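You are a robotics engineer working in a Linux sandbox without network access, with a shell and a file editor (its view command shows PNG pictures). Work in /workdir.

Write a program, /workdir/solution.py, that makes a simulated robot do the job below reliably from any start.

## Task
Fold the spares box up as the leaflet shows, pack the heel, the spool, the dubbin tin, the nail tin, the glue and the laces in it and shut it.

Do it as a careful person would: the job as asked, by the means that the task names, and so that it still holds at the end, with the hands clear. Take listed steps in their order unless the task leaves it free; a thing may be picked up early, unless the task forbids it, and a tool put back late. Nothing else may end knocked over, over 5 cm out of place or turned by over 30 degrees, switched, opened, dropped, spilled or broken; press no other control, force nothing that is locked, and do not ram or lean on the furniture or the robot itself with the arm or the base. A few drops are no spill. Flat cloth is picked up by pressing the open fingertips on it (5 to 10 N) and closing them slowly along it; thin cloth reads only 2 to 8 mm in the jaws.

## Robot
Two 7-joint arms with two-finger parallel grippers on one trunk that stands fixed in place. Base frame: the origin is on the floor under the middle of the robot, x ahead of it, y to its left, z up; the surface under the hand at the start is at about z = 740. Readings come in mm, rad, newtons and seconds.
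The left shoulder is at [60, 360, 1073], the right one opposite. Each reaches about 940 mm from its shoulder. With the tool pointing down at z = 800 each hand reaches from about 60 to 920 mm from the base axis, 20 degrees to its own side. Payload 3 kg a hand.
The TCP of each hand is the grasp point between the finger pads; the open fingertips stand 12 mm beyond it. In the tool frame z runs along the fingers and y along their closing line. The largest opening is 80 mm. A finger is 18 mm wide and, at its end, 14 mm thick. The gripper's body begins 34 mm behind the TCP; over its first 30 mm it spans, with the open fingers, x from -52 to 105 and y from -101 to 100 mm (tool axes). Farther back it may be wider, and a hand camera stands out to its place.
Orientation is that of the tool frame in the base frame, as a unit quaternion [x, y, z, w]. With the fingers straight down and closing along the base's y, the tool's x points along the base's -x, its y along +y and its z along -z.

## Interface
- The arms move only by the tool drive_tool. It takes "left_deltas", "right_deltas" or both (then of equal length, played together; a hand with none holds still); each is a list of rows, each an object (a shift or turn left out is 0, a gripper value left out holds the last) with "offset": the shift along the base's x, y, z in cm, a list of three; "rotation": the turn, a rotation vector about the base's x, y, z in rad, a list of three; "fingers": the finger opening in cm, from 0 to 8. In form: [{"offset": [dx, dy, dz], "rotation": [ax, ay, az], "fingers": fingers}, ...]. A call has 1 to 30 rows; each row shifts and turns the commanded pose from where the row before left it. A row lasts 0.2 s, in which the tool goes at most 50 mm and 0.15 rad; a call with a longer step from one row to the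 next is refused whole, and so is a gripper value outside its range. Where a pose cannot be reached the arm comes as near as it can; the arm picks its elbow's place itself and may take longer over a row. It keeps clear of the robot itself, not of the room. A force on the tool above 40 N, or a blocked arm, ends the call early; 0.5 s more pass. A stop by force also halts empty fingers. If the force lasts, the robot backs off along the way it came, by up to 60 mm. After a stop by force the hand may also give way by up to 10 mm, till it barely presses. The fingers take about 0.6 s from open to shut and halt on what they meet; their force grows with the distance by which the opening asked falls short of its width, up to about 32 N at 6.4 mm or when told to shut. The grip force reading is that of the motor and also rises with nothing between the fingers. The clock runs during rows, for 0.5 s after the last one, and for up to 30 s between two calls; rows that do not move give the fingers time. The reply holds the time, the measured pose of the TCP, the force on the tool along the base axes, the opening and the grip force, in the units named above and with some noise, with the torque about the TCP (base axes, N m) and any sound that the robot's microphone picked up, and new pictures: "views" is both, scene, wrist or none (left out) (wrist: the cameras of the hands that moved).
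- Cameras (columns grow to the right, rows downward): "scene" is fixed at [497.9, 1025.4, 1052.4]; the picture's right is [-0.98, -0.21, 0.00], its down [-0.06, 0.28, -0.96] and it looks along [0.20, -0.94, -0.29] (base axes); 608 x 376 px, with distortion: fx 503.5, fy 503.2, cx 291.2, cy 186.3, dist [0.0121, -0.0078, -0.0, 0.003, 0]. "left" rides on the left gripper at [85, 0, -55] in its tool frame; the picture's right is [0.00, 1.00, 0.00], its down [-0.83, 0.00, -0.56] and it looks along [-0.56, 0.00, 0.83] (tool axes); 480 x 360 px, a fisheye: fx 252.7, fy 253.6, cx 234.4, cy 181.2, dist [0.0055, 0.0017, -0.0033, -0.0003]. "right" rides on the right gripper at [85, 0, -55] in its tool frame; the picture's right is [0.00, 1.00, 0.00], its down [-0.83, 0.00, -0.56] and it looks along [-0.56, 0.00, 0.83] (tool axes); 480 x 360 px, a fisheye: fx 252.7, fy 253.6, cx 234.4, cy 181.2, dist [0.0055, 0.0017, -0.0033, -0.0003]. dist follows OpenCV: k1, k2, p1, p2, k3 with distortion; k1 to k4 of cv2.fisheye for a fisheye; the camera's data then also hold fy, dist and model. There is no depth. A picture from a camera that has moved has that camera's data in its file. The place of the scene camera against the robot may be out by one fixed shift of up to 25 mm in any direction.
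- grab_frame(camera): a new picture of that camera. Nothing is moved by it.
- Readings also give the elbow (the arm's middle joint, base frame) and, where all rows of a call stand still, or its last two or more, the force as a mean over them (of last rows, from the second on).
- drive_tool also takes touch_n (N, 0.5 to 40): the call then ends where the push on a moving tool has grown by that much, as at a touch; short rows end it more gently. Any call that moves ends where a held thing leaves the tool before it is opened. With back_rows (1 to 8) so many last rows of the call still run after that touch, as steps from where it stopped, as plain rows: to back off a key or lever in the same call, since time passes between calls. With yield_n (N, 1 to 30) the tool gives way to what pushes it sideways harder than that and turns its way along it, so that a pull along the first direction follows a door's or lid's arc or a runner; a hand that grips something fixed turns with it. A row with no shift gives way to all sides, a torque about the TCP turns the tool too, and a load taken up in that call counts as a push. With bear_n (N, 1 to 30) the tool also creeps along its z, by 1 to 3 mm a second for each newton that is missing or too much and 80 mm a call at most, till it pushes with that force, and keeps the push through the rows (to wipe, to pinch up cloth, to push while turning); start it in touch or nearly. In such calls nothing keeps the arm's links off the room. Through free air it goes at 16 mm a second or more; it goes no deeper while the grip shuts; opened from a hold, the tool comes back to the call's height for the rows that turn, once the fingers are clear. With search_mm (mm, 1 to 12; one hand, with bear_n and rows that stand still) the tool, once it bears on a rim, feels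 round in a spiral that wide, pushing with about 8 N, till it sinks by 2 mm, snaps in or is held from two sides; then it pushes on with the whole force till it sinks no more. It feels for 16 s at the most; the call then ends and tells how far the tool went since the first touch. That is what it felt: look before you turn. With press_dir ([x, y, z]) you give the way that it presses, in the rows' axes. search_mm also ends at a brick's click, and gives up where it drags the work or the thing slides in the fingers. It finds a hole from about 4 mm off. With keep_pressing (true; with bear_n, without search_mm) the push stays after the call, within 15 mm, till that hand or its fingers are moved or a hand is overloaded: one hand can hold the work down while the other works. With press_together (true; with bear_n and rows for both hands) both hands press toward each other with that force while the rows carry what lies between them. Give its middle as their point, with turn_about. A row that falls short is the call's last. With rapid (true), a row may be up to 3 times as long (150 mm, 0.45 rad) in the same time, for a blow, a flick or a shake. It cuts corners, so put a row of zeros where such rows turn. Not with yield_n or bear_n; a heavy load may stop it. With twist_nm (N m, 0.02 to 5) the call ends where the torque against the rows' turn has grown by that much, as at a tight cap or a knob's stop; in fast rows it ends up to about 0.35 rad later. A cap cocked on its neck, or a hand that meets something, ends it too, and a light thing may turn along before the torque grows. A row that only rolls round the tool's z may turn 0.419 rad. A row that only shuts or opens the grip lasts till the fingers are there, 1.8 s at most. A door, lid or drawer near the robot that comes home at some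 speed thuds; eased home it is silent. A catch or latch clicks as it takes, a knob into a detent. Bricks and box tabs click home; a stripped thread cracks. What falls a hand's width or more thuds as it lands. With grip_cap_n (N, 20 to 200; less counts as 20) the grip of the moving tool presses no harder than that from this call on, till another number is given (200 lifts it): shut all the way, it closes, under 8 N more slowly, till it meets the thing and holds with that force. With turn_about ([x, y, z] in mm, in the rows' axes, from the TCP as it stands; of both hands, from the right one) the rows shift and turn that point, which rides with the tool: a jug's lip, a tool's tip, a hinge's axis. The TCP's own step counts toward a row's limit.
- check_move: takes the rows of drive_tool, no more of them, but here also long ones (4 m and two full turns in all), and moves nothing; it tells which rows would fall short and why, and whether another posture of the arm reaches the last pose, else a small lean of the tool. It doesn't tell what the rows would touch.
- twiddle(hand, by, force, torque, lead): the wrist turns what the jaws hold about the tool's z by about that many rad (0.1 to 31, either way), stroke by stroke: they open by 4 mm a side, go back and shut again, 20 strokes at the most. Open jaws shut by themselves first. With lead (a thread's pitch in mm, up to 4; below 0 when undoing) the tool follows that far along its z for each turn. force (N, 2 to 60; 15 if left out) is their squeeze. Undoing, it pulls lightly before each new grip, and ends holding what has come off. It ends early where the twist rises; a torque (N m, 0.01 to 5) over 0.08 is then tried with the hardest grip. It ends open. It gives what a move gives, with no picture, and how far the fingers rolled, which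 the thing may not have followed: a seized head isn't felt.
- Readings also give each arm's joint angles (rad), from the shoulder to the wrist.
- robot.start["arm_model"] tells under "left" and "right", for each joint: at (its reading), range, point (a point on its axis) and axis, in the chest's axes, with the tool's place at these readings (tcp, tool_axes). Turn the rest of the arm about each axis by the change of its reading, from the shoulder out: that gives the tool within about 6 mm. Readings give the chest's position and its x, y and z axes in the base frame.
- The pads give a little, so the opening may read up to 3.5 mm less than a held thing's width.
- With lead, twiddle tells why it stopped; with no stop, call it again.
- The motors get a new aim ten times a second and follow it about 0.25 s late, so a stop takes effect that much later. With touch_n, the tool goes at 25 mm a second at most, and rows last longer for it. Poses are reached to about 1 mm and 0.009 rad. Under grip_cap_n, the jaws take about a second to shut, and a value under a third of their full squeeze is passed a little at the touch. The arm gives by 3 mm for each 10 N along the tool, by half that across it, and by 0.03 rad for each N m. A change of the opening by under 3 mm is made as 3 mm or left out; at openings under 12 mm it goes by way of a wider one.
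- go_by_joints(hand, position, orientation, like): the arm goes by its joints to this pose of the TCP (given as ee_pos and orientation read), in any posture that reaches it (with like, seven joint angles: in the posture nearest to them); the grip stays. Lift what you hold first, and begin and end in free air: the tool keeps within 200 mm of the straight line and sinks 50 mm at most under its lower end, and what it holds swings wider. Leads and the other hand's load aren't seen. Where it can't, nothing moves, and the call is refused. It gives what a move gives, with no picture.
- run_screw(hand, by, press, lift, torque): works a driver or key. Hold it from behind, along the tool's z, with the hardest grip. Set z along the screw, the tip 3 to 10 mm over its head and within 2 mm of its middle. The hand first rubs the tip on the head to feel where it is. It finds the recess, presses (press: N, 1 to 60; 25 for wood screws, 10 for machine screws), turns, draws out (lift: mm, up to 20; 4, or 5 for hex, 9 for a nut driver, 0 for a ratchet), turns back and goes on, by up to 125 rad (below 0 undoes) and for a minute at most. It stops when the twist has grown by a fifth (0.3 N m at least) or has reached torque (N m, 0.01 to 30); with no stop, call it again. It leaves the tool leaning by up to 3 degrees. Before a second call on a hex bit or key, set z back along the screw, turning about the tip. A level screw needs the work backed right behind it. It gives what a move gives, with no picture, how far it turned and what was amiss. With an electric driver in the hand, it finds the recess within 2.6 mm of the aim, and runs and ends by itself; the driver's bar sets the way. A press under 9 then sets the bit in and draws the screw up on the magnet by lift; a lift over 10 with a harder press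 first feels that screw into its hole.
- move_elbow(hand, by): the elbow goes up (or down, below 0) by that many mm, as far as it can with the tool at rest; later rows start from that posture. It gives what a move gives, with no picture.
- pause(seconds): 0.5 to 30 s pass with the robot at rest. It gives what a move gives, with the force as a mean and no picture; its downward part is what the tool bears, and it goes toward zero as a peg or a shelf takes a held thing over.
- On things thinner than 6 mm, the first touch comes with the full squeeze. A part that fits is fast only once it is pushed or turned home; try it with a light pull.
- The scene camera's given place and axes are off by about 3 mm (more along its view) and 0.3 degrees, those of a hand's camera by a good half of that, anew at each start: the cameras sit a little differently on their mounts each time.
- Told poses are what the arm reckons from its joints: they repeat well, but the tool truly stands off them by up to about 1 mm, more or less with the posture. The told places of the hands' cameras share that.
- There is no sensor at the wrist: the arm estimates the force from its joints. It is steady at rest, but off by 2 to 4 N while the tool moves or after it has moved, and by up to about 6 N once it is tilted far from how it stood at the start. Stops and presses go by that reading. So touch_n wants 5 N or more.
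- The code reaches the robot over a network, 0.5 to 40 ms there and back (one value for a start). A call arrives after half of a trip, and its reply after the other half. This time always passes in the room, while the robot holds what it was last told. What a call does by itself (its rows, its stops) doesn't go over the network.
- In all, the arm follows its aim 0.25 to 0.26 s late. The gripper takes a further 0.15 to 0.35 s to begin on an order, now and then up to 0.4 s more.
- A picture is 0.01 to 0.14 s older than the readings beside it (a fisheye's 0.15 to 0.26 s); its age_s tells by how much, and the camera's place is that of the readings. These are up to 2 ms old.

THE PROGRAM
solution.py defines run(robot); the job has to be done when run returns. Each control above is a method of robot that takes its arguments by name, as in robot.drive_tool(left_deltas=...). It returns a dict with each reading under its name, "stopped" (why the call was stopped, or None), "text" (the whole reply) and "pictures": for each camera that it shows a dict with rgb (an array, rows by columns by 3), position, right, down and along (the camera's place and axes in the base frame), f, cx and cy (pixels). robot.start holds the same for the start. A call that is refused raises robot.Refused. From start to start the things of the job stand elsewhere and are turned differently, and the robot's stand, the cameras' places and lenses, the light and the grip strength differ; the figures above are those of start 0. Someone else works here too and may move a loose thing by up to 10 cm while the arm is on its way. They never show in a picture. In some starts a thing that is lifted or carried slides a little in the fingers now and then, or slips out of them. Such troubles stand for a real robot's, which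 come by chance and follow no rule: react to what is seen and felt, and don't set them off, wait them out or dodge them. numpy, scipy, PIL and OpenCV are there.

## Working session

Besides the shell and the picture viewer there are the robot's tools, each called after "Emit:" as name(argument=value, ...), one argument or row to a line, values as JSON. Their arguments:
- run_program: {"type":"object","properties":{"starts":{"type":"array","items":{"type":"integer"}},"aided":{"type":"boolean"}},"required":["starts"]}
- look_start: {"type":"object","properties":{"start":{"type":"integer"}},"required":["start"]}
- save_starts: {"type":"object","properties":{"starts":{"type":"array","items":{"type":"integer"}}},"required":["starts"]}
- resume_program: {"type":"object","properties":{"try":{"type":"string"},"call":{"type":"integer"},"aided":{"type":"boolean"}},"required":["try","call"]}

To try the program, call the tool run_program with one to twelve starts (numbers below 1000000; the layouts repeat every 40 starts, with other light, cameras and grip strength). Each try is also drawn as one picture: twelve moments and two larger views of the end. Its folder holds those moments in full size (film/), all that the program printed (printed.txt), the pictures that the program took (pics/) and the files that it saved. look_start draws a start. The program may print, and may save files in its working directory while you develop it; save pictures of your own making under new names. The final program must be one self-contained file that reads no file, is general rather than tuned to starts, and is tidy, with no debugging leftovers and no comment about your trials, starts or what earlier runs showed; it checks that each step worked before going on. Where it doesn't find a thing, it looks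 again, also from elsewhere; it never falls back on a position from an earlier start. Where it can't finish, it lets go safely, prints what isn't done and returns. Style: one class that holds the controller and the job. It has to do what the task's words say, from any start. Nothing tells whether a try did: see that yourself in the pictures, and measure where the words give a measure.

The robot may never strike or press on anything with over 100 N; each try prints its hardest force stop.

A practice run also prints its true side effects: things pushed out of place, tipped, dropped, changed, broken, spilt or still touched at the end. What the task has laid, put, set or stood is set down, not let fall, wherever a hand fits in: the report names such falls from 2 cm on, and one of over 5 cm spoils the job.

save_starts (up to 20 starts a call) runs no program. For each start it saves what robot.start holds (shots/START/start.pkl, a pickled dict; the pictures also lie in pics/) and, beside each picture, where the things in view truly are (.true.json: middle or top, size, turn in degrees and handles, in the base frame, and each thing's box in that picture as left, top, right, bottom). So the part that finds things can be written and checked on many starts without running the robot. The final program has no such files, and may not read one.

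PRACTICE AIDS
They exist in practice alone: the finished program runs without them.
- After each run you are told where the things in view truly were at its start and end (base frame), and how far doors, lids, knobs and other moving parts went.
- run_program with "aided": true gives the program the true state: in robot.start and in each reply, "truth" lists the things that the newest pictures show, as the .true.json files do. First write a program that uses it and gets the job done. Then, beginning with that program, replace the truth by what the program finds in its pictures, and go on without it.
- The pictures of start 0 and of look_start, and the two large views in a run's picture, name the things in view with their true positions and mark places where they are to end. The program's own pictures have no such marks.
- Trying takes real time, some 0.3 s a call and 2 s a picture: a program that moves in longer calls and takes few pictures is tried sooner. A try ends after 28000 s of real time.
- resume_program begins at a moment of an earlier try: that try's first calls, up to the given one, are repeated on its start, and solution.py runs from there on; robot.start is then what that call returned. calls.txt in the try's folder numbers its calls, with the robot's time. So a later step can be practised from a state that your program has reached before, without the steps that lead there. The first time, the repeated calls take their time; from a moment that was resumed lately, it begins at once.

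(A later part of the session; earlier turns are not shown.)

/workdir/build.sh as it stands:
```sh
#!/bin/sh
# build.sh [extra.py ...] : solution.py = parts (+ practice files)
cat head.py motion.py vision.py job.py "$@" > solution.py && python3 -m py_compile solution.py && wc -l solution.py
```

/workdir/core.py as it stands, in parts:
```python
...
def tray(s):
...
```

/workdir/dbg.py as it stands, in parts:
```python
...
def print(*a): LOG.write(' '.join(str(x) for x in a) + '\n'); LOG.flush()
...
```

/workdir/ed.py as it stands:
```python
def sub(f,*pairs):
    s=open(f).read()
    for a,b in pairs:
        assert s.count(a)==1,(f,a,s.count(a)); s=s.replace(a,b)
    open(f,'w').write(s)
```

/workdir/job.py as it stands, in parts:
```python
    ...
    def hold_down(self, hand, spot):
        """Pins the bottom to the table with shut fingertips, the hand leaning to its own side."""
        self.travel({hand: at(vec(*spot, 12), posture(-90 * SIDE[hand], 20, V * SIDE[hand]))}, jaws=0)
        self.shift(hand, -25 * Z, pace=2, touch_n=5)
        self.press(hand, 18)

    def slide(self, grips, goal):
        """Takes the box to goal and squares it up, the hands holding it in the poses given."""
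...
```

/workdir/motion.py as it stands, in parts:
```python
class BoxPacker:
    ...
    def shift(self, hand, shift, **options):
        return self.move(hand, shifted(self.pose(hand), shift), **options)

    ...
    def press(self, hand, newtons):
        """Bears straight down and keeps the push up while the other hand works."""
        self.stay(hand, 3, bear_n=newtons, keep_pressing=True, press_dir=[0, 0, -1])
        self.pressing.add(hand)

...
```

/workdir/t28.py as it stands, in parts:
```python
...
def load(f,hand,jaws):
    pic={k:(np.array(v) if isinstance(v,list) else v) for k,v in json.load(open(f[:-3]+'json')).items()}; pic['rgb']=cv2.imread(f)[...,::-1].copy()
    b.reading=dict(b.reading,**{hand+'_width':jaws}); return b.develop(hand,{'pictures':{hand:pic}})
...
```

Emit:
resume_program(
  try="087_start239",
  call=182,
  aided=true,
)

```text
start 239: the program ran to its end; ended at 354 s after 7 calls; force stops 0; side effects: spares box is still touched; spares box inner is still touched; picture: runs/095_start239/film.png
truly, at the start (base frame, mm): spares box middle [605.0, 193.0, 741.0], turned 0.0 degrees; heel middle [717.0, -171.0, 748.0], turned 58.0 degrees; spares box inside top [605.0, 194.0, 743.0], turned 0.0 degrees; spool middle [716.0, -68.0, 751.0], turned -69.0 degrees; dubbin tin middle [438.0, 26.0, 748.0], turned 28.0 degrees; nail tin middle [527.0, -93.0, 748.0], turned 9.0 degrees; glue middle [525.0, 52.0, 752.0], turned -106.0 degrees; laces middle [459.0, -163.0, 749.0], turned 24.0 degrees; spares box back wall middle [604.0, 306.0, 741.0], turned to -0.0 degrees (shut 90.0, open 0.0); spares box left back ear middle [466.0, 304.0, 741.0], turned to 0.0 degrees (shut 90.0, open 0.0); spares box lid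 middle [603.0, 414.0, 741.0], turned to -0.0 degrees (shut 90.0, open 0.0); spares box left side middle [467.0, 192.0, 741.0], turned to 0.0 degrees (shut 90.0, open 0.0); spares box left lid wing middle [476.0, 416.0, 741.0], turned to 0.0 degrees (shut 90.0, open 0.0); cream jar middle [472.0, -447.0, 763.0], turned -90.0 degrees; suede eraser middle [562.0, -432.0, 757.0], turned -90.0 degrees; spares box right back ear middle [742.0, 306.0, 741.0], turned to 0.0 degrees (shut 90.0, open 0.0)
truly, at the end (base frame, mm): spares box middle [555.0, 118.0, 741.0], turned -3.0 degrees; spares box inside top [555.0, 119.0, 743.0], turned -3.0 degrees; spool middle [783.0, -206.0, 751.0], turned -69.0 degrees; nail tin middle [487.0, -202.0, 748.0], turned 39.0 degrees; glue middle [641.0, -141.0, 749.0], turned -180.0 degrees; laces middle [459.0, -163.0, 749.0], turned 24.0 degrees; spares box inner wall middle [545.0, -52.0, 760.0], turned to 3.8 degrees (shut 90.0, open 0.0); spares box wall top middle [547.0, -25.0, 751.0], turned to 4.5 degrees (shut 90.0, open 0.0); spares box back wall middle [562.0, 231.0, 741.0], turned to 0.1 degrees (shut 90.0, open 0.0); spares box front wall middle [548.0, 5.0, 746.0], turned to 9.5 degrees (shut 90.0, open 0.0); spares box right back ear middle [667.0, 192.0, 781.0], turned to 94.2 degrees (shut 90.0, open 0.0); spares box right side middle [684.0, 110.0, 762.0], turned to 49.0 degrees (shut 90.0, open 0.0); spares box right front ear middle [657.0, 26.0, 781.0], turned to 85.7 degrees (shut 90.0, open 0.0); spares box left back ear middle [451.0, 205.0, 781.0], turned to 93.9 degrees (shut 90.0, open 0.0); spares box left side middle [425.0, 125.0, 761.0], turned to 45.9 degrees (shut 90.0, open 0.0); spares box left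 front ear middle [441.0, 38.0, 781.0], turned to 84.3 degrees (shut 90.0, open 0.0)
truly, parts that move: spares box back wall turns from 90 (shut) to 0 (open) degrees: -0 at the start, -1 to 2.3 on the way, 0.1 at the end; spares box left back ear turns from 90 (shut) to 0 (open) degrees: 0 at the start, 0 to 163.9 on the way, 93.9 at the end; spares box lid turns from 90 (shut) to 0 (open) degrees: -0 at the start, -0.1 to 0.1 on the way, -0.1 at the end; spares box left side turns from 90 (shut) to 0 (open) degrees: 0 at the start, -0.1 to 88.1 on the way, 45.9 at the end; spares box left lid wing turns from 90 (shut) to 0 (open) degrees: 0 at the start, 0 to 0 on the way, 0 at the end; spares box right back ear turns from 90 (shut) to 0 (open) degrees: 0 at the start, 0 to 164.2 on the way, 94.2 at the end; spares box front wall turns from 90 (shut) to 0 (open) degrees: -0 at the start, -0 to 9.5 on the way, 9.5 at the end; spares box inner wall turns from 90 (shut) to 0 (open) degrees: 0 at the start, 0 to 3.8 on the way, 3.8 at the end
```

```bash
cd /workdir; d=$(ls -d runs/*_start239 | tail -1); echo $d; cat $d/log.txt | cut -c1-200; cat $d/trace.txt | cut -c1-110; grep -h "hold_down" runs/083*/trace.txt | grep " l \[2[0-9]" | awk '{print $3,$5,$6,$7,$8,$9,$10,$11}' | head -48 | paste - - - 
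```

```text
runs/095_start239
stopped in row 5 (left hand): the force on the tool changed by as much as was asked; the commanded pose now lies on the row's line, as far along as the tool got
at resume box ([555.0, 118.0, 744.0], -3.0) FW=5 WT=4 IW=4 BW=2 NS=46 NFE=84 NBE=94 FS=49 FFE=86 FBE=94
    l [583.5 147.9  18.7] F[ 0.  2. -1.] w0.0 | r [558.2 -86.1  22.3] F[-1. -3.  0.] w0.0
pressed box ([555.0, 118.0, 741.0], -3.0) FW=10 WT=4 IW=4 BW=0 NS=46 NFE=84 NBE=94 FS=49 FFE=86 FBE=94
    l [583.6 147.5  17. ] F[-6.  2. 18.] w0.0 | r [557.9 -85.9  22.3] F[-0. -3. -0.] w0.0
4 354 run:1488 l [583.6 147.5  17. ] F[-6.  2. 18.] w0.0  
hold_down:995 [24.9 38.6 21.4] F[-1. -1. 2.] w0.0	hold_down:996 [26. 38.4 17.6] F[-1. -0. 2.] w0.0	hold_down:997 [26. 38.4 17.3] F[-4. 1. 17.] w0.0
hold_down:995 [25.8 38.1 23.9] F[ 0. -2. 2.]	hold_down:996 [25.9 38.6 19.9] F[-0. -2. 2.] w0.0	hold_down:997 [25.9 38.1 17.3] F[-6. -2. 18.] w0.0
hold_down:995 [25.4 39.5 23.5] F[0. 1. 0.] w0.0	hold_down:996 [25.6 39.2 17.9] F[-2. 2. -0.] w0.0	hold_down:997 [25.7 39.1 17.6] F[-6. 2. 17.] w0.0
hold_down:995 [26.2 37.8 23.5] F[-2. 0. 1.] w0.0	hold_down:996 [26.8 39. 20.2] F[-1. 0. 1.] w0.0	hold_down:997 [27.1 38.6 17.8] F[-6. 1. 17.] w0.0
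hold_down:995 [28.1 38.4 23.1] F[-0. -3. 3.] w0.0	hold_down:996 [28.2 38.5 17.2] F[ 1. -2. 2.]	hold_down:997 [28.3 38.4 16.9] F[-1. -3. 18.] w0.0
hold_down:995 [24.8 39. 23.7] F[ 0. -2. 1.]	hold_down:996 [25.4 39.5 19.1] F[-1. -0. 4.] w0.0	hold_down:997 [25.4 39.3 16.7] F[-6. 1. 18.] w0.0
hold_down:995 [25.7 38.9 23.4] F[-0. 0. -0.] w0.0	hold_down:996 [25.4 39. 17.4] F[1. 1. 3.] w0.0	hold_down:997 [25.5 38.8 17.1] F[-5. 1. 17.] w0.0
hold_down:995 [24.7 38. 22.8] F[ 2. 0. -1.]	hold_down:996 [25. 38.1 19.8] F[1. 2. 0.] w0.0	hold_down:997 [25.3 37.7 17.4] F[-4. 3. 18.] w0.0
hold_down:995 [26.2 38.8 21.9] F[ 0. 1. -0.]	hold_down:996 [25.9 38.5 17.7] F[1. 0. 1.] w0.0	hold_down:997 [26. 38.4 17.4] F[-5. 1. 17.] w0.0
hold_down:995 [25.8 38.1 24.4] F[-0. 0. 1.] w0.0	hold_down:996 [25.9 38.7 20.2] F[0. 0. 2.] w0.0	hold_down:997 [25.9 38.5 17.3] F[-5. 1. 18.] w0.0
hold_down:995 [25.4 37.6 22.8] F[-1. -1. 0.] w0.0	hold_down:996 [25.5 38.2 18.1] F[-0. -1. 0.] w0.0	hold_down:997 [25.7 38.1 17.8] F[-6. -1. 18.] w0.0
hold_down:995 [26.1 38.5 25.2] F[-1. -1. -0.] w0.0	hold_down:996 [26.1 38.6 19.5] F[-0. 1. 1.] w0.0	hold_down:997 [26.1 38.3 17.6] F[-7. 1. 19.] w0.0
hold_down:995 [24.8 37.9 21.9] F[-2. 2. 3.] w0.0	hold_down:996 [24.6 38.6 17.8] F[-2. 1. 3.] w0.0	hold_down:997 [24.8 38.5 17.5] F[-6. 2. 17.] w0.0
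hold_down:995 [24.5 37.4 23.7] F[0. 1. 2.] w0.0	hold_down:996 [24.5 38. 19.6] F[0. 2. 3.] w0.0	hold_down:997 [24.7 37.9 17. ] F[-4. 2. 17.]
hold_down:995 [24.8 39. 22.5] F[-1. 1. 1.] w0.0	hold_down:996 [24.8 39.4 17.7] F[-2. 1. 0.] w0.0	hold_down:997 [25. 39.3 17.4] F[-8. 1. 18.] w0.0
hold_down:995 [25.6 37.3 23.6] F[-1. -0. -0.] w0.0	hold_down:996 [25.3 37.6 19.7] F[-2. 1. 2.] w0.0	hold_down:997 [25.3 37.6 17.3] F[-8. 2. 19.] w0.0
```

```bash
cd /workdir && python - <<'E'
from ed import sub
sub('job.py',('''        self.shift(hand, -25 * Z, pace=2, touch_n=5)
        self.press(hand, 18)
''','''        self.shift(hand, -25 * Z, pace=2, touch_n=5)
        for newtons in (9, 18):
            self.press(hand, newtons)
'''))
E
cat runs/084_start224/printed.txt; awk '{d=$2-p; p=$2; if ($4=="grab_frame") printf "[%s] ",$1; else if ($1>60 && $1<170) printf "%s%.1f ",($4=="go_by_joints"?"J":""),d}' runs/084_start224/calls.txt | cut -c1-900; ls runs/084_start224/film; ls runs/084_start224/pics | grep png | tr '\n' ' '; python - <<'E'
import json
for t in json.load(open('/workdir/shots/24/pics/000_scene.true.json')):
    if not t['name'].startswith('spares box '): print(t['name'],t.get('centre'),t.get('yaw'))
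E
```

```text
While trying to fold the back ears: stopped in row 9 (right hand): the arm was blocked (hand on something outside); the commanded pose is now the measured one
The box is folded, packed and shut.
[2] [3] [5] [6] [8] [19] [21] [32] [34] [45] [48] [49] 4.5 [62] [63] 3.6 1.6 1.5 1.2 1.7 1.3 1.1 1.1 0.9 6.4 1.3 4.5 [76] [77] 3.7 1.5 1.5 1.2 1.7 1.3 1.1 0.7 6.3 1.4 4.5 [89] [90] 3.8 1.8 1.6 1.2 1.7 1.3 1.1 1.1 1.1 1.0 3.9 1.3 4.5 [104] [105] 3.8 1.7 1.5 1.1 1.5 1.5 1.3 1.1 1.1 0.9 6.3 1.3 4.6 [119] [120] 2.5 1.4 1.4 2.5 3.7 2.5 1.5 0.9 3.5 3.9 2.8 1.5 0.9 3.0 0.9 3.3 [137] [138] 2.6 1.4 1.4 2.8 3.8 2.2 1.9 1.7 1.0 0.9 1.5 1.7 1.1 2.7 [153] [154] 2.6 1.5 1.3 2.3 3.7 6.1 1.5 0.9 3.1 0.9 3.4 [166] [167] 2.5 1.8 [180] [181] [195] [196] [218] [219] [255] [256] [271] [272] [285] [286] [305] [306] [319] [320] [332] [333] [335] [346] [357] [359] [370] [372] [383] [385] [396] [407] [409] [420] [422] [433] [435] [436] [459] [460] 
00_0s.png
01_37s.png
02_73s.png
03_98s.png
04_142s.png
05_204s.png
06_290s.png
07_410s.png
08_563s.png
09_664s.png
10_778s.png
11_907s.png
000_left.png 000_right.png 000_scene.png 002_left.png 003_right.png 006_left.png 007_right.png 009_right.png 024_right.png 026_right.png 040_right.png 042_right.png 057_right.png 061_left.png 062_right.png 079_left.png 080_right.png 096_left.png 097_right.png 112_left.png 113_right.png 130_left.png 131_right.png 147_left.png 148_right.png 168_left.png 169_right.png 186_left.png 187_right.png 200_left.png 201_right.png 216_left.png 217_right.png 233_left.png 234_right.png 258_left.png 259_right.png 298_left.png 299_right.png 316_left.png 317_right.png 331_left.png 332_right.png 352_left.png 353_right.png 367_left.png 368_right.png 381_left.png 382_right.png 384_right.png 396_right.png 407_right.png 409_right.png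 421_right.png 423_right.png 434_right.png 436_right.png 448_right.png 459_right.png 461_right.png 473_right.png 475_right.png 486_right.png 488_left.png 489_right.png 513_left.png 514_right.png Traceback (most recent call last):
  File "<stdin>", line 3, in <module>
TypeError: string indices must be integers, not 'str'
```

```bash
cd /workdir && ./build.sh && diff solution.py old87/sol087.py; cp solution.py old87/sol096.py
```

```text
1388 solution.py
1011,1012c1011
<         for newtons in (9, 18):
<             self.press(hand, newtons)
---
>         self.press(hand, 18)
1203c1202
<             try:
---
>             with suppress(RuntimeError):
1211,1216d1209
<             except RuntimeError:
<                 # An overload of either hand ends the left one's push.
<                 self.press(LEFT, 20)
<             if self.clicks < 2:
<                 # A loose inner wall would spring against narrow jaws and be lifted with them.
<                 self.stay(RIGHT, 4, jaws=46)
```

Emit:
run_program(
  starts=[242,243,244,245,246,247,278,279,262,264,270,273],
)

```text
start 242: the program ran to its end; ended at 897 s after 453 calls; force stops 0; side effects: none; picture: runs/096_start242/film.png
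truly, at the start (base frame, mm): spares box middle [638.0, 190.0, 741.0], turned -3.0 degrees; heel middle [700.0, -196.0, 748.0], turned 104.0 degrees; spares box inside top [638.0, 192.0, 743.0], turned -3.0 degrees; spool middle [783.0, -52.0, 751.0], turned 60.0 degrees; dubbin tin middle [645.0, -68.0, 748.0], turned -85.0 degrees; nail tin middle [513.0, -176.0, 748.0], turned 118.0 degrees; glue middle [781.0, -219.0, 749.0], turned -147.0 degrees; laces middle [599.0, -238.0, 749.0], turned -120.0 degrees; spares box left side middle [500.0, 197.0, 741.0], turned to 0.0 degrees (shut 90.0, open 0.0); spares box left front ear middle [495.0, 84.0, 741.0], turned to -0.0 degrees (shut 90.0, open 0.0); spares box front wall middle [633.0, 77.0, 741.0], turned to -0.0 degrees (shut 90.0, open 0.0); spares box left back ear middle [505.0, 309.0, 741.0], turned to 0.0 degrees (shut 90.0, open 0.0); spares box wall top middle [631.0, 47.0, 741.0], turned to -0.0 degrees (shut 90.0, open 0.0); spares box back wall middle [643.0, 303.0, 741.0], turned to -0.0 degrees (shut 90.0, open 0.0); spares box inner wall middle [630.0, 18.0, 741.0], turned to -0.0 degrees (shut 90.0, open 0.0); spares box right side middle [776.0, 184.0, 741.0], turned to 0.0 degrees (shut 90.0, open 0.0)
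truly, at the end (base frame, mm): spares box wall top middle [583.0, -81.0, 795.0], turned to 86.1 degrees (shut 90.0, open 0.0); spares box front wall middle [583.0, -84.0, 768.0], turned to 89.5 degrees (shut 90.0, open 0.0); spares box inner wall middle [583.0, -77.0, 769.0], turned to 93.1 degrees (shut 90.0, open 0.0); spares box lid middle [583.0, 9.0, 791.0], turned to 94.5 degrees (shut 90.0, open 0.0); spares box left side middle [472.0, 3.0, 768.0], turned to 89.6 degrees (shut 90.0, open 0.0); spares box right side middle [695.0, 2.0, 768.0], turned to 89.6 degrees (shut 90.0, open 0.0); spares box back wall middle [583.0, 90.0, 768.0], turned to 87.9 degrees (shut 90.0, open 0.0); suede eraser middle [612.0, -582.0, 757.0], turned -90.0 degrees
truly, parts that move: spares box left side turns from 90 (shut) to 0 (open) degrees: 0 at the start, -1.4 to 92 on the way, 89.6 at the end; spares box left front ear turns from 90 (shut) to 0 (open) degrees: -0 at the start, -0 to 165 on the way, 89.6 at the end; spares box front wall turns from 90 (shut) to 0 (open) degrees: -0 at the start, -0 to 90.5 on the way, 89.5 at the end; spares box left back ear turns from 90 (shut) to 0 (open) degrees: 0 at the start, 0 to 164.6 on the way, 89.5 at the end; spares box wall top turns from 90 (shut) to 0 (open) degrees: -0 at the start, -0 to 98.6 on the way, 86.1 at the end; spares box back wall turns from 90 (shut) to 0 (open) degrees: -0 at the start, -1 to 90.6 on the way, 87.9 at the end; spares box inner wall turns from 90 (shut) to 0 (open) degrees: -0 at the start, -0 to 112.4 on the way, 93.1 at the end; spares box right side turns from 90 (shut) to 0 (open) degrees: 0 at the start, 0 to 92 on the way, 89.6 at the end
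The box is folded, packed and shut.

start 243: the program ran to its end; ended at 852 s after 426 calls; force stops 0; side effects: none; picture: runs/096_start243/film.png
truly, at the start (base frame, mm): spares box middle [567.0, 226.0, 741.0], turned 7.0 degrees; heel middle [783.0, 63.0, 748.0], turned -26.0 degrees; spares box inside top [567.0, 228.0, 743.0], turned 7.0 degrees; spool middle [739.0, -63.0, 751.0], turned -104.0 degrees; dubbin tin middle [639.0, -74.0, 748.0], turned 179.0 degrees; nail tin middle [480.0, -199.0, 748.0], turned 38.0 degrees; glue middle [480.0, -90.0, 749.0], turned -84.0 degrees; laces middle [549.0, -46.0, 749.0], turned 4.0 degrees; spares box left side middle [430.0, 209.0, 741.0], turned to 0.0 degrees (shut 90.0, open 0.0); spares box left back ear middle [417.0, 321.0, 741.0], turned to 0.0 degrees (shut 90.0, open 0.0); spares box left front ear middle [444.0, 98.0, 741.0], turned to -0.0 degrees (shut 90.0, open 0.0); spares box back wall middle [554.0, 339.0, 741.0], turned to -0.0 degrees (shut 90.0, open 0.0); spares box front wall middle [581.0, 114.0, 741.0], turned to -0.0 degrees (shut 90.0, open 0.0); spares box wall top middle [585.0, 84.0, 741.0], turned to -0.0 degrees (shut 90.0, open 0.0); spares box left lid wing middle [413.0, 434.0, 741.0], turned to 0.0 degrees (shut 90.0, open 0.0); spares box inner wall middle [588.0, 55.0, 741.0], turned to -0.0 degrees (shut 90.0, open 0.0)
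truly, at the end (base frame, mm): spares box middle [563.0, 0.0, 741.0], turned 0.0 degrees; spares box wall top middle [564.0, -83.0, 795.0], turned to 85.2 degrees (shut 90.0, open 0.0); spares box front wall middle [564.0, -86.0, 768.0], turned to 89.5 degrees (shut 90.0, open 0.0); spares box inner wall middle [564.0, -79.0, 769.0], turned to 94.0 degrees (shut 90.0, open 0.0); spares box lid middle [563.0, 7.0, 792.0], turned to 94.2 degrees (shut 90.0, open 0.0); spares box left lid wing middle [458.0, 4.0, 771.0], turned to 94.4 degrees (shut 90.0, open 0.0); spares box left side middle [452.0, 0.0, 768.0], turned to 89.6 degrees (shut 90.0, open 0.0); spares box right side middle [675.0, 1.0, 768.0], turned to 89.6 degrees (shut 90.0, open 0.0); spares box back wall middle [563.0, 88.0, 768.0], turned to 87.8 degrees (shut 90.0, open 0.0); suede eraser middle [562.0, -482.0, 757.0], turned -90.0 degrees; cream jar middle [472.0, -497.0, 763.0], turned -90.0 degrees; leaflet middle [972.0, 273.0, 873.0], turned -93.0 degrees
truly, parts that move: spares box left side turns from 90 (shut) to 0 (open) degrees: 0 at the start, -0.1 to 91.5 on the way, 89.6 at the end; spares box left back ear turns from 90 (shut) to 0 (open) degrees: 0 at the start, 0 to 165 on the way, 89.8 at the end; spares box left front ear turns from 90 (shut) to 0 (open) degrees: -0 at the start, -0.1 to 165.1 on the way, 89.6 at the end; spares box back wall turns from 90 (shut) to 0 (open) degrees: -0 at the start, -0.6 to 90.6 on the way, 87.8 at the end; spares box front wall turns from 90 (shut) to 0 (open) degrees: -0 at the start, -0 to 90.6 on the way, 89.5 at the end; spares box wall top turns from 90 (shut) to 0 (open) degrees: -0 at the start, -0 to 98.3 on the way, 85.2 at the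 end; spares box left lid wing turns from 90 (shut) to 0 (open) degrees: 0 at the start, 0 to 164.1 on the way, 94.4 at the end; spares box inner wall turns from 90 (shut) to 0 (open) degrees: -0 at the start, -0 to 112.7 on the way, 94 at the end
The box is folded, packed and shut.

start 244: the program ran to its end; ended at 791 s after 399 calls; force stops 0; side effects: none; picture: runs/096_start244/film.png
truly, at the start (base frame, mm): spares box middle [564.0, 179.0, 741.0], turned 9.0 degrees; heel middle [487.0, -167.0, 748.0], turned -58.0 degrees; spares box inside top [564.0, 181.0, 743.0], turned 9.0 degrees; spool middle [677.0, -214.0, 751.0], turned -63.0 degrees; dubbin tin middle [447.0, -85.0, 748.0], turned -93.0 degrees; nail tin middle [379.0, -232.0, 748.0], turned -35.0 degrees; glue middle [749.0, -126.0, 749.0], turned -74.0 degrees; laces middle [587.0, -152.0, 749.0], turned 125.0 degrees; spares box right side middle [701.0, 201.0, 741.0], turned to 0.0 degrees (shut 90.0, open 0.0); spares box back wall middle [546.0, 291.0, 741.0], turned to -0.0 degrees (shut 90.0, open 0.0); spares box right back ear middle [683.0, 312.0, 741.0], turned to 0.0 degrees (shut 90.0, open 0.0); spares box front wall middle [582.0, 67.0, 741.0], turned to -0.0 degrees (shut 90.0, open 0.0); spares box right front ear middle [718.0, 90.0, 741.0], turned to -0.0 degrees (shut 90.0, open 0.0); leaflet middle [859.0, 264.0, 873.0], turned -93.0 degrees; spares box wall top middle [587.0, 38.0, 741.0], turned to -0.0 degrees (shut 90.0, open 0.0); spares box inner wall middle [591.0, 9.0, 741.0], turned to -0.0 degrees (shut 90.0, open 0.0)
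truly, at the end (base frame, mm): spares box middle [508.0, 1.0, 741.0], turned 0.0 degrees; spares box wall top middle [508.0, -82.0, 795.0], turned to 85.3 degrees (shut 90.0, open 0.0); spares box front wall middle [508.0, -85.0, 768.0], turned to 89.5 degrees (shut 90.0, open 0.0); spares box inner wall middle [508.0, -78.0, 769.0], turned to 93.9 degrees (shut 90.0, open 0.0); spares box lid middle [508.0, 8.0, 792.0], turned to 94.2 degrees (shut 90.0, open 0.0); spares box left side middle [396.0, 1.0, 768.0], turned to 89.6 degrees (shut 90.0, open 0.0); spares box right side middle [620.0, 2.0, 768.0], turned to 89.6 degrees (shut 90.0, open 0.0); spares box back wall middle [508.0, 89.0, 768.0], turned to 87.8 degrees (shut 90.0, open 0.0); leaflet middle [859.0, 264.0, 873.0], turned -93.0 degrees; suede eraser middle [512.0, -532.0, 757.0], turned -90.0 degrees; cream jar middle [422.0, -547.0, 763.0], turned -90.0 degrees
truly, parts that move: spares box right side turns from 90 (shut) to 0 (open) degrees: 0 at the start, -0.1 to 92 on the way, 89.6 at the end; spares box back wall turns from 90 (shut) to 0 (open) degrees: -0 at the start, -0.5 to 90.6 on the way, 87.8 at the end; spares box right back ear turns from 90 (shut) to 0 (open) degrees: 0 at the start, 0 to 165.7 on the way, 89.8 at the end; spares box front wall turns from 90 (shut) to 0 (open) degrees: -0 at the start, -0 to 91 on the way, 89.5 at the end; spares box right front ear turns from 90 (shut) to 0 (open) degrees: -0 at the start, -0 to 166.4 on the way, 89.6 at the end; spares box wall top turns from 90 (shut) to 0 (open) degrees: -0 at the start, -0 to 98.2 on the way, 85.3 at the end; spares box inner wall turns from 90 (shut) to 0 (open) degrees: -0 at the start, -0 to 111.3 on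 the way, 93.9 at the end; spares box left back ear turns from 90 (shut) to 0 (open) degrees: 0 at the start, 0 to 165.4 on the way, 89.8 at the end
The box is folded, packed and shut.

start 245: the program ran to its end; ended at 861 s after 425 calls; force stops 0; side effects: none; picture: runs/096_start245/film.png
truly, at the start (base frame, mm): spares box middle [629.0, 131.0, 741.0], turned -20.0 degrees; heel middle [504.0, -136.0, 748.0], turned 27.0 degrees; spares box inside top [630.0, 133.0, 743.0], turned -20.0 degrees; spool middle [809.0, -86.0, 751.0], turned -170.0 degrees; dubbin tin middle [524.0, -282.0, 748.0], turned -63.0 degrees; nail tin middle [715.0, -109.0, 748.0], turned 167.0 degrees; glue middle [871.0, -220.0, 749.0], turned -4.0 degrees; laces middle [688.0, -221.0, 749.0], turned -129.0 degrees; spares box back wall middle [668.0, 238.0, 741.0], turned to -0.0 degrees (shut 90.0, open 0.0); cream jar middle [522.0, -547.0, 763.0], turned -90.0 degrees; suede eraser middle [612.0, -532.0, 757.0], turned -90.0 degrees; spares box right side middle [759.0, 84.0, 741.0], turned to 0.0 degrees (shut 90.0, open 0.0); spares box right back ear middle [798.0, 190.0, 741.0], turned to 0.0 degrees (shut 90.0, open 0.0); spares box front wall middle [591.0, 25.0, 741.0], turned to -0.0 degrees (shut 90.0, open 0.0); spares box left side middle [500.0, 178.0, 741.0], turned to 0.0 degrees (shut 90.0, open 0.0); spares box left back ear middle [538.0, 284.0, 741.0], turned to 0.0 degrees (shut 90.0, open 0.0)
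truly, at the end (base frame, mm): spares box wall top middle [583.0, -83.0, 795.0], turned to 85.9 degrees (shut 90.0, open 0.0); spares box front wall middle [583.0, -86.0, 768.0], turned to 89.5 degrees (shut 90.0, open 0.0); spares box inner wall middle [583.0, -79.0, 769.0], turned to 93.3 degrees (shut 90.0, open 0.0); spares box lid middle [582.0, 8.0, 792.0], turned to 94.2 degrees (shut 90.0, open 0.0); spares box left lid wing middle [477.0, 5.0, 771.0], turned to 94.0 degrees (shut 90.0, open 0.0); spares box left side middle [471.0, 0.0, 768.0], turned to 89.6 degrees (shut 90.0, open 0.0); spares box right side middle [694.0, 1.0, 768.0], turned to 89.6 degrees (shut 90.0, open 0.0); spares box back wall middle [582.0, 88.0, 768.0], turned to 87.8 degrees (shut 90.0, open 0.0); suede eraser middle [612.0, -532.0, 757.0], turned -90.0 degrees; cream jar middle [522.0, -547.0, 763.0], turned -90.0 degrees
truly, parts that move: spares box back wall turns from 90 (shut) to 0 (open) degrees: -0 at the start, -0.9 to 90.6 on the way, 87.8 at the end; spares box right side turns from 90 (shut) to 0 (open) degrees: 0 at the start, 0 to 92 on the way, 89.6 at the end; spares box right back ear turns from 90 (shut) to 0 (open) degrees: 0 at the start, 0 to 167.2 on the way, 89.8 at the end; spares box front wall turns from 90 (shut) to 0 (open) degrees: -0 at the start, -0 to 90.5 on the way, 89.5 at the end; spares box left side turns from 90 (shut) to 0 (open) degrees: 0 at the start, -1.5 to 92 on the way, 89.6 at the end; spares box left back ear turns from 90 (shut) to 0 (open) degrees: 0 at the start, 0 to 164.8 on the way, 89.8 at the end; spares box left front ear turns from 90 (shut) to 0 (open) degrees: -0 at the start, -0.1 to 166.2 on the way, 89.6 at the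 end; spares box left lid wing turns from 90 (shut) to 0 (open) degrees: 0 at the start, 0 to 163.4 on the way, 94 at the end
The box is folded, packed and shut.

start 246: the program ran to its end; ended at 869 s after 437 calls; force stops 0; side effects: none; picture: runs/096_start246/film.png
truly, at the start (base frame, mm): spares box middle [614.0, 285.0, 741.0], turned 8.0 degrees; heel middle [842.0, 13.0, 748.0], turned -119.0 degrees; spares box inside top [613.0, 287.0, 743.0], turned 8.0 degrees; spool middle [502.0, -22.0, 751.0], turned 151.0 degrees; dubbin tin middle [499.0, -102.0, 748.0], turned -12.0 degrees; nail tin middle [645.0, -179.0, 748.0], turned -75.0 degrees; glue middle [594.0, -36.0, 749.0], turned 124.0 degrees; laces middle [765.0, 13.0, 749.0], turned -89.0 degrees; spares box left side middle [477.0, 266.0, 741.0], turned to 0.0 degrees (shut 90.0, open 0.0); spares box front wall middle [629.0, 173.0, 741.0], turned to -0.0 degrees (shut 90.0, open 0.0); spares box back wall middle [598.0, 397.0, 741.0], turned to -0.0 degrees (shut 90.0, open 0.0); spares box left front ear middle [492.0, 155.0, 741.0], turned to -0.0 degrees (shut 90.0, open 0.0); spares box left back ear middle [462.0, 378.0, 741.0], turned to 0.0 degrees (shut 90.0, open 0.0); spares box wall top middle [633.0, 143.0, 741.0], turned to -0.0 degrees (shut 90.0, open 0.0); spares box inner wall middle [637.0, 114.0, 741.0], turned to -0.0 degrees (shut 90.0, open 0.0); spares box right side middle [751.0, 303.0, 741.0], turned to 0.0 degrees (shut 90.0, open 0.0)
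truly, at the end (base frame, mm): spares box wall top middle [583.0, -83.0, 795.0], turned to 85.5 degrees (shut 90.0, open 0.0); spares box front wall middle [583.0, -86.0, 768.0], turned to 89.5 degrees (shut 90.0, open 0.0); spares box inner wall middle [583.0, -79.0, 769.0], turned to 93.7 degrees (shut 90.0, open 0.0); spares box lid middle [583.0, 7.0, 792.0], turned to 94.2 degrees (shut 90.0, open 0.0); spares box right side middle [695.0, 1.0, 768.0], turned to 89.6 degrees (shut 90.0, open 0.0); spares box left side middle [471.0, 0.0, 768.0], turned to 89.6 degrees (shut 90.0, open 0.0); spares box back wall middle [583.0, 88.0, 768.0], turned to 87.8 degrees (shut 90.0, open 0.0); suede eraser middle [612.0, -482.0, 757.0], turned -90.0 degrees; cream jar middle [522.0, -497.0, 763.0], turned -90.0 degrees; leaflet middle [964.0, 328.0, 873.0], turned -90.0 degrees
truly, parts that move: spares box left side turns from 90 (shut) to 0 (open) degrees: 0 at the start, -1.4 to 91.5 on the way, 89.6 at the end; spares box front wall turns from 90 (shut) to 0 (open) degrees: -0 at the start, -0 to 90.5 on the way, 89.5 at the end; spares box back wall turns from 90 (shut) to 0 (open) degrees: -0 at the start, -0.9 to 90.6 on the way, 87.8 at the end; spares box left front ear turns from 90 (shut) to 0 (open) degrees: -0 at the start, -0.1 to 165.9 on the way, 89.6 at the end; spares box left back ear turns from 90 (shut) to 0 (open) degrees: 0 at the start, 0 to 165.5 on the way, 89.8 at the end; spares box wall top turns from 90 (shut) to 0 (open) degrees: -0 at the start, -0 to 97.6 on the way, 85.5 at the end; spares box inner wall turns from 90 (shut) to 0 (open) degrees: -0 at the start, -0 to 110.8 on the way, 93.7 at the end; spares box right side turns from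 90 (shut) to 0 (open) degrees: 0 at the start, -0.1 to 92 on the way, 89.6 at the end
The box is folded, packed and shut.

start 247: the program ran to its end; ended at 839 s after 427 calls; force stops 0; side effects: none; picture: runs/096_start247/film.png
truly, at the start (base frame, mm): spares box middle [684.0, 288.0, 741.0], turned -8.0 degrees; heel middle [645.0, -25.0, 748.0], turned 84.0 degrees; spares box inside top [684.0, 290.0, 743.0], turned -8.0 degrees; spool middle [859.0, -111.0, 751.0], turned 106.0 degrees; dubbin tin middle [663.0, -195.0, 748.0], turned -31.0 degrees; nail tin middle [733.0, -19.0, 748.0], turned 162.0 degrees; glue middle [559.0, -149.0, 749.0], turned 76.0 degrees; laces middle [762.0, -107.0, 749.0], turned 21.0 degrees; spares box front wall middle [667.0, 176.0, 741.0], turned to -0.0 degrees (shut 90.0, open 0.0); spares box left front ear middle [531.0, 197.0, 741.0], turned to -0.0 degrees (shut 90.0, open 0.0); spares box wall top middle [663.0, 147.0, 741.0], turned to -0.0 degrees (shut 90.0, open 0.0); spares box left side middle [547.0, 309.0, 741.0], turned to 0.0 degrees (shut 90.0, open 0.0); spares box inner wall middle [658.0, 118.0, 741.0], turned to -0.0 degrees (shut 90.0, open 0.0); spares box back wall middle [701.0, 400.0, 741.0], turned to -0.0 degrees (shut 90.0, open 0.0); spares box left back ear middle [564.0, 420.0, 741.0], turned to 0.0 degrees (shut 90.0, open 0.0); spares box right front ear middle [804.0, 157.0, 741.0], turned to -0.0 degrees (shut 90.0, open 0.0)
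truly, at the end (base frame, mm): spares box wall top middle [583.0, -81.0, 795.0], turned to 86.6 degrees (shut 90.0, open 0.0); spares box front wall middle [583.0, -85.0, 768.0], turned to 89.5 degrees (shut 90.0, open 0.0); spares box inner wall middle [583.0, -78.0, 769.0], turned to 92.7 degrees (shut 90.0, open 0.0); spares box lid middle [583.0, 9.0, 791.0], turned to 94.5 degrees (shut 90.0, open 0.0); spares box right side middle [695.0, 2.0, 768.0], turned to 89.6 degrees (shut 90.0, open 0.0); spares box left side middle [471.0, 3.0, 768.0], turned to 89.6 degrees (shut 90.0, open 0.0); spares box back wall middle [584.0, 90.0, 768.0], turned to 87.8 degrees (shut 90.0, open 0.0); suede eraser middle [612.0, -482.0, 757.0], turned -90.0 degrees; cream jar middle [522.0, -497.0, 763.0], turned -90.0 degrees
truly, parts that move: spares box front wall turns from 90 (shut) to 0 (open) degrees: -0 at the start, -0 to 90.5 on the way, 89.5 at the end; spares box left front ear turns from 90 (shut) to 0 (open) degrees: -0 at the start, -0.1 to 164.4 on the way, 89.6 at the end; spares box wall top turns from 90 (shut) to 0 (open) degrees: -0 at the start, -0 to 98.6 on the way, 86.6 at the end; spares box left side turns from 90 (shut) to 0 (open) degrees: 0 at the start, -1.1 to 92 on the way, 89.6 at the end; spares box inner wall turns from 90 (shut) to 0 (open) degrees: -0 at the start, -0 to 110.2 on the way, 92.7 at the end; spares box back wall turns from 90 (shut) to 0 (open) degrees: -0 at the start, -1.2 to 90.6 on the way, 87.8 at the end; spares box left back ear turns from 90 (shut) to 0 (open) degrees: 0 at the start, 0 to 164.6 on the way, 89.7 at the end; spares box right front ear turns from 90 (shut) to 0 (open) degrees: -0 at the start, -0 to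 165.2 on the way, 89.6 at the end
The box is folded, packed and shut.

start 278: the program ran to its end; ended at 808 s after 404 calls; force stops 0; side effects: none; picture: runs/096_start278/film.png
truly, at the start (base frame, mm): spares box middle [507.0, 212.0, 741.0], turned 1.0 degrees; heel middle [467.0, -140.0, 748.0], turned -30.0 degrees; spares box inside top [507.0, 214.0, 743.0], turned 1.0 degrees; spool middle [611.0, -97.0, 751.0], turned -90.0 degrees; dubbin tin middle [479.0, -48.0, 748.0], turned 2.0 degrees; nail tin middle [785.0, -158.0, 748.0], turned -133.0 degrees; glue middle [400.0, -223.0, 749.0], turned 149.0 degrees; laces middle [494.0, -232.0, 749.0], turned 61.0 degrees; spares box back wall middle [505.0, 325.0, 741.0], turned to -0.0 degrees (shut 90.0, open 0.0); spares box left side middle [369.0, 209.0, 741.0], turned to 0.0 degrees (shut 90.0, open 0.0); spares box front wall middle [509.0, 99.0, 741.0], turned to -0.0 degrees (shut 90.0, open 0.0); spares box wall top middle [510.0, 69.0, 741.0], turned to -0.0 degrees (shut 90.0, open 0.0); spares box left back ear middle [367.0, 322.0, 741.0], turned to 0.0 degrees (shut 90.0, open 0.0); spares box left front ear middle [371.0, 97.0, 741.0], turned to -0.0 degrees (shut 90.0, open 0.0); spares box right side middle [645.0, 214.0, 741.0], turned to 0.0 degrees (shut 90.0, open 0.0); spares box inner wall middle [510.0, 39.0, 741.0], turned to -0.0 degrees (shut 90.0, open 0.0)
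truly, at the end (base frame, mm): spares box wall top middle [447.0, -85.0, 795.0], turned to 84.7 degrees (shut 90.0, open 0.0); spares box front wall middle [447.0, -88.0, 768.0], turned to 89.5 degrees (shut 90.0, open 0.0); spares box inner wall middle [447.0, -81.0, 769.0], turned to 94.5 degrees (shut 90.0, open 0.0); spares box lid middle [448.0, 5.0, 792.0], turned to 94.2 degrees (shut 90.0, open 0.0); spares box right side middle [559.0, -2.0, 768.0], turned to 89.6 degrees (shut 90.0, open 0.0); spares box left side middle [336.0, -1.0, 768.0], turned to 89.6 degrees (shut 90.0, open 0.0); spares box back wall middle [448.0, 86.0, 768.0], turned to 87.8 degrees (shut 90.0, open 0.0); suede eraser middle [462.0, -482.0, 757.0], turned -90.0 degrees; cream jar middle [372.0, -497.0, 763.0], turned -90.0 degrees; leaflet middle [834.0, 204.0, 873.0], turned -97.0 degrees
truly, parts that move: spares box back wall turns from 90 (shut) to 0 (open) degrees: -0 at the start, -0.6 to 90.6 on the way, 87.8 at the end; spares box left side turns from 90 (shut) to 0 (open) degrees: 0 at the start, -0.2 to 91.5 on the way, 89.6 at the end; spares box front wall turns from 90 (shut) to 0 (open) degrees: -0 at the start, -0 to 90.5 on the way, 89.5 at the end; spares box wall top turns from 90 (shut) to 0 (open) degrees: -0 at the start, -0 to 98.5 on the way, 84.7 at the end; spares box left back ear turns from 90 (shut) to 0 (open) degrees: 0 at the start, 0 to 163.6 on the way, 89.8 at the end; spares box left front ear turns from 90 (shut) to 0 (open) degrees: -0 at the start, -0.1 to 164.5 on the way, 89.6 at the end; spares box right side turns from 90 (shut) to 0 (open) degrees: 0 at the start, -0.2 to 92 on the way, 89.6 at the end; spares box inner wall turns from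 90 (shut) to 0 (open) degrees: -0 at the start, -0 to 109.7 on the way, 94.5 at the end
The box is folded, packed and shut.

start 279: the program ran to its end; ended at 857 s after 440 calls; force stops 0; side effects: none; picture: runs/096_start279/film.png
truly, at the start (base frame, mm): spares box middle [605.0, 193.0, 741.0], turned 0.0 degrees; heel middle [717.0, -171.0, 748.0], turned 58.0 degrees; spares box inside top [605.0, 194.0, 743.0], turned 0.0 degrees; spool middle [716.0, -68.0, 751.0], turned -69.0 degrees; dubbin tin middle [438.0, 26.0, 748.0], turned 28.0 degrees; nail tin middle [527.0, -93.0, 748.0], turned 9.0 degrees; glue middle [525.0, 52.0, 752.0], turned -106.0 degrees; laces middle [459.0, -163.0, 749.0], turned 24.0 degrees; spares box left back ear middle [466.0, 304.0, 741.0], turned to 0.0 degrees (shut 90.0, open 0.0); spares box left side middle [467.0, 192.0, 741.0], turned to 0.0 degrees (shut 90.0, open 0.0); spares box back wall middle [604.0, 306.0, 741.0], turned to -0.0 degrees (shut 90.0, open 0.0); spares box left lid wing middle [476.0, 416.0, 741.0], turned to 0.0 degrees (shut 90.0, open 0.0); spares box left front ear middle [467.0, 79.0, 741.0], turned to 0.0 degrees (shut 90.0, open 0.0); spares box lid middle [603.0, 414.0, 741.0], turned to -0.0 degrees (shut 90.0, open 0.0); spares box front wall middle [605.0, 79.0, 741.0], turned to -0.0 degrees (shut 90.0, open 0.0); spares box wall top middle [606.0, 49.0, 741.0], turned to 0.0 degrees (shut 90.0, open 0.0)
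truly, at the end (base frame, mm): spares box wall top middle [563.0, -82.0, 795.0], turned to 85.1 degrees (shut 90.0, open 0.0); spares box front wall middle [563.0, -86.0, 768.0], turned to 89.5 degrees (shut 90.0, open 0.0); spares box inner wall middle [563.0, -79.0, 769.0], turned to 94.1 degrees (shut 90.0, open 0.0); spares box lid middle [563.0, 8.0, 792.0], turned to 94.2 degrees (shut 90.0, open 0.0); spares box left lid wing middle [458.0, 6.0, 771.0], turned to 93.9 degrees (shut 90.0, open 0.0); spares box right side middle [675.0, 0.0, 768.0], turned to 89.6 degrees (shut 90.0, open 0.0); spares box left side middle [451.0, 2.0, 768.0], turned to 89.6 degrees (shut 90.0, open 0.0); suede eraser middle [562.0, -432.0, 757.0], turned -90.0 degrees; spares box back wall middle [564.0, 89.0, 768.0], turned to 87.8 degrees (shut 90.0, open 0.0); cream jar middle [472.0, -447.0, 763.0], turned -90.0 degrees; welt brush middle [472.0, -552.0, 759.0], turned -90.0 degrees; leaflet middle [949.0, 323.0, 873.0], turned -93.0 degrees
truly, parts that move: spares box left back ear turns from 90 (shut) to 0 (open) degrees: 0 at the start, 0 to 165.1 on the way, 89.8 at the end; spares box left side turns from 90 (shut) to 0 (open) degrees: 0 at the start, -0.1 to 92 on the way, 89.6 at the end; spares box back wall turns from 90 (shut) to 0 (open) degrees: -0 at the start, -0.5 to 90.6 on the way, 87.8 at the end; spares box left lid wing turns from 90 (shut) to 0 (open) degrees: 0 at the start, 0 to 163.6 on the way, 93.9 at the end; spares box left front ear turns from 90 (shut) to 0 (open) degrees: 0 at the start, -0.1 to 164.1 on the way, 89.6 at the end; spares box lid turns from 90 (shut) to 0 (open) degrees: -0 at the start, -1.5 to 94.2 on the way, 94.2 at the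 end; spares box front wall turns from 90 (shut) to 0 (open) degrees: -0 at the start, -0 to 90.5 on the way, 89.5 at the end; spares box wall top turns from 90 (shut) to 0 (open) degrees: 0 at the start, 0 to 98.5 on the way, 85.1 at the end
The box is folded, packed and shut.

start 262: the program ran to its end; ended at 810 s after 403 calls; force stops 0; side effects: none; picture: runs/096_start262/film.png
truly, at the start (base frame, mm): spares box middle [475.0, 246.0, 742.0], turned 11.0 degrees; heel middle [649.0, -127.0, 748.0], turned -51.0 degrees; spares box inside top [475.0, 248.0, 743.0], turned 11.0 degrees; spool middle [513.0, -196.0, 751.0], turned 104.0 degrees; dubbin tin middle [330.0, -14.0, 748.0], turned 26.0 degrees; nail tin middle [371.0, -203.0, 748.0], turned -28.0 degrees; glue middle [527.0, -20.0, 749.0], turned 174.0 degrees; laces middle [678.0, -233.0, 749.0], turned -173.0 degrees; leaflet middle [778.0, 244.0, 873.0], turned -88.0 degrees; spares box right side middle [611.0, 273.0, 742.0], turned to -0.0 degrees (shut 90.0, open 0.0); spares box right back ear middle [589.0, 383.0, 742.0], turned to -0.0 degrees (shut 90.0, open 0.0); spares box right front ear middle [632.0, 162.0, 742.0], turned to 0.0 degrees (shut 90.0, open 0.0); spares box back wall middle [454.0, 357.0, 742.0], turned to -0.1 degrees (shut 90.0, open 0.0); spares box front wall middle [497.0, 135.0, 742.0], turned to 0.0 degrees (shut 90.0, open 0.0); spares box right lid wing middle [558.0, 491.0, 742.0], turned to 0.0 degrees (shut 90.0, open 0.0); spares box wall top middle [502.0, 106.0, 742.0], turned to -0.0 degrees (shut 90.0, open 0.0)
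truly, at the end (base frame, mm): spares box wall top middle [412.0, -89.0, 795.0], turned to 85.4 degrees (shut 90.0, open 0.0); spares box front wall middle [412.0, -92.0, 768.0], turned to 89.5 degrees (shut 90.0, open 0.0); spares box inner wall middle [412.0, -85.0, 769.0], turned to 93.8 degrees (shut 90.0, open 0.0); spares box lid middle [411.0, 1.0, 792.0], turned to 94.2 degrees (shut 90.0, open 0.0); spares box right side middle [522.0, -3.0, 768.0], turned to 89.6 degrees (shut 90.0, open 0.0); spares box back wall middle [409.0, 82.0, 768.0], turned to 87.8 degrees (shut 90.0, open 0.0); spares box left side middle [299.0, -8.0, 768.0], turned to 89.6 degrees (shut 90.0, open 0.0); leaflet middle [778.0, 244.0, 873.0], turned -88.0 degrees; suede eraser middle [412.0, -532.0, 757.0], turned -90.0 degrees; cream jar middle [322.0, -547.0, 763.0], turned -90.0 degrees
truly, parts that move: spares box right side turns from 90 (shut) to 0 (open) degrees: -0 at the start, -0.2 to 92 on the way, 89.6 at the end; spares box right back ear turns from 90 (shut) to 0 (open) degrees: -0 at the start, -0 to 164.9 on the way, 89.7 at the end; spares box right front ear turns from 90 (shut) to 0 (open) degrees: 0 at the start, 0 to 168.2 on the way, 89.6 at the end; spares box back wall turns from 90 (shut) to 0 (open) degrees: -0.1 at the start, -1.2 to 90.5 on the way, 87.8 at the end; spares box front wall turns from 90 (shut) to 0 (open) degrees: 0 at the start, 0 to 90.5 on the way, 89.5 at the end; spares box right lid wing turns from 90 (shut) to 0 (open) degrees: 0 at the start, 0 to 165.2 on the way, 94.7 at the end; spares box wall top turns from 90 (shut) to 0 (open) degrees: -0 at the start, -0 to 98.4 on the way, 85.4 at the end; spares box left side turns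 from 90 (shut) to 0 (open) degrees: -0 at the start, -0.1 to 92 on the way, 89.6 at the end
The box is folded, packed and shut.

start 264: the program ran to its end; ended at 883 s after 443 calls; force stops 0; side effects: none; picture: runs/096_start264/film.png
truly, at the start (base frame, mm): spares box middle [652.0, 199.0, 741.0], turned -18.0 degrees; heel middle [858.0, -163.0, 748.0], turned 153.0 degrees; spares box inside top [652.0, 201.0, 743.0], turned -18.0 degrees; spool middle [729.0, -206.0, 751.0], turned 115.0 degrees; dubbin tin middle [604.0, -74.0, 748.0], turned 36.0 degrees; nail tin middle [854.0, -249.0, 748.0], turned -6.0 degrees; glue middle [710.0, -101.0, 749.0], turned -85.0 degrees; laces middle [820.0, 14.0, 749.0], turned -32.0 degrees; spares box front wall middle [616.0, 92.0, 741.0], turned to -0.0 degrees (shut 90.0, open 0.0); spares box left side middle [521.0, 242.0, 741.0], turned to 0.0 degrees (shut 90.0, open 0.0); spares box wall top middle [607.0, 63.0, 741.0], turned to -0.0 degrees (shut 90.0, open 0.0); spares box back wall middle [687.0, 307.0, 741.0], turned to -0.0 degrees (shut 90.0, open 0.0); spares box left front ear middle [486.0, 135.0, 741.0], turned to -0.0 degrees (shut 90.0, open 0.0); spares box inner wall middle [598.0, 35.0, 741.0], turned to -0.0 degrees (shut 90.0, open 0.0); spares box right side middle [783.0, 156.0, 741.0], turned to 0.0 degrees (shut 90.0, open 0.0); spares box left back ear middle [556.0, 349.0, 741.0], turned to 0.0 degrees (shut 90.0, open 0.0)
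truly, at the end (base frame, mm): spares box wall top middle [633.0, -83.0, 795.0], turned to 84.1 degrees (shut 90.0, open 0.0); spares box front wall middle [633.0, -86.0, 768.0], turned to 89.5 degrees (shut 90.0, open 0.0); spares box inner wall middle [633.0, -79.0, 769.0], turned to 95.1 degrees (shut 90.0, open 0.0); spares box lid middle [633.0, 7.0, 792.0], turned to 94.1 degrees (shut 90.0, open 0.0); spares box left lid wing middle [528.0, 5.0, 771.0], turned to 94.0 degrees (shut 90.0, open 0.0); spares box left side middle [521.0, 0.0, 768.0], turned to 89.6 degrees (shut 90.0, open 0.0); spares box right side middle [745.0, 0.0, 768.0], turned to 89.6 degrees (shut 90.0, open 0.0); spares box back wall middle [633.0, 88.0, 768.0], turned to 87.7 degrees (shut 90.0, open 0.0); suede eraser middle [662.0, -532.0, 757.0], turned -90.0 degrees; cream jar middle [572.0, -547.0, 763.0], turned -90.0 degrees
truly, parts that move: spares box front wall turns from 90 (shut) to 0 (open) degrees: -0 at the start, -0 to 90.5 on the way, 89.5 at the end; spares box left side turns from 90 (shut) to 0 (open) degrees: 0 at the start, -1.3 to 92 on the way, 89.6 at the end; spares box wall top turns from 90 (shut) to 0 (open) degrees: -0 at the start, -0 to 97.8 on the way, 84.1 at the end; spares box back wall turns from 90 (shut) to 0 (open) degrees: -0 at the start, -0.7 to 90.6 on the way, 87.7 at the end; spares box left front ear turns from 90 (shut) to 0 (open) degrees: -0 at the start, -0.4 to 166.1 on the way, 89.6 at the end; spares box inner wall turns from 90 (shut) to 0 (open) degrees: -0 at the start, -0 to 110.9 on the way, 95.1 at the end; spares box right side turns from 90 (shut) to 0 (open) degrees: 0 at the start, -0.2 to 92 on the way, 89.6 at the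 end; spares box left back ear turns from 90 (shut) to 0 (open) degrees: 0 at the start, 0 to 163.1 on the way, 89.8 at the end
The box is folded, packed and shut.

start 270: the program ran to its end; ended at 759 s after 382 calls; force stops 0; side effects: none; picture: runs/096_start270/film.png
truly, at the start (base frame, mm): spares box middle [512.0, 126.0, 741.0], turned 11.0 degrees; heel middle [706.0, -129.0, 748.0], turned -102.0 degrees; spares box inside top [512.0, 128.0, 743.0], turned 11.0 degrees; spool middle [673.0, -286.0, 751.0], turned -104.0 degrees; dubbin tin middle [553.0, -304.0, 748.0], turned 21.0 degrees; nail tin middle [582.0, -145.0, 748.0], turned -157.0 degrees; glue middle [404.0, -170.0, 749.0], turned -44.0 degrees; laces middle [547.0, -221.0, 749.0], turned -9.0 degrees; spares box front wall middle [534.0, 15.0, 741.0], turned to -0.0 degrees (shut 90.0, open 0.0); spares box left side middle [377.0, 100.0, 741.0], turned to 0.0 degrees (shut 90.0, open 0.0); spares box wall top middle [539.0, -15.0, 741.0], turned to -0.0 degrees (shut 90.0, open 0.0); spares box left front ear middle [398.0, -11.0, 741.0], turned to -0.0 degrees (shut 90.0, open 0.0); spares box inner wall middle [545.0, -43.0, 741.0], turned to -0.0 degrees (shut 90.0, open 0.0); spares box back wall middle [491.0, 237.0, 741.0], turned to -0.0 degrees (shut 90.0, open 0.0); spares box left back ear middle [356.0, 211.0, 741.0], turned to 0.0 degrees (shut 90.0, open 0.0); spares box right side middle [648.0, 152.0, 741.0], turned to 0.0 degrees (shut 90.0, open 0.0)
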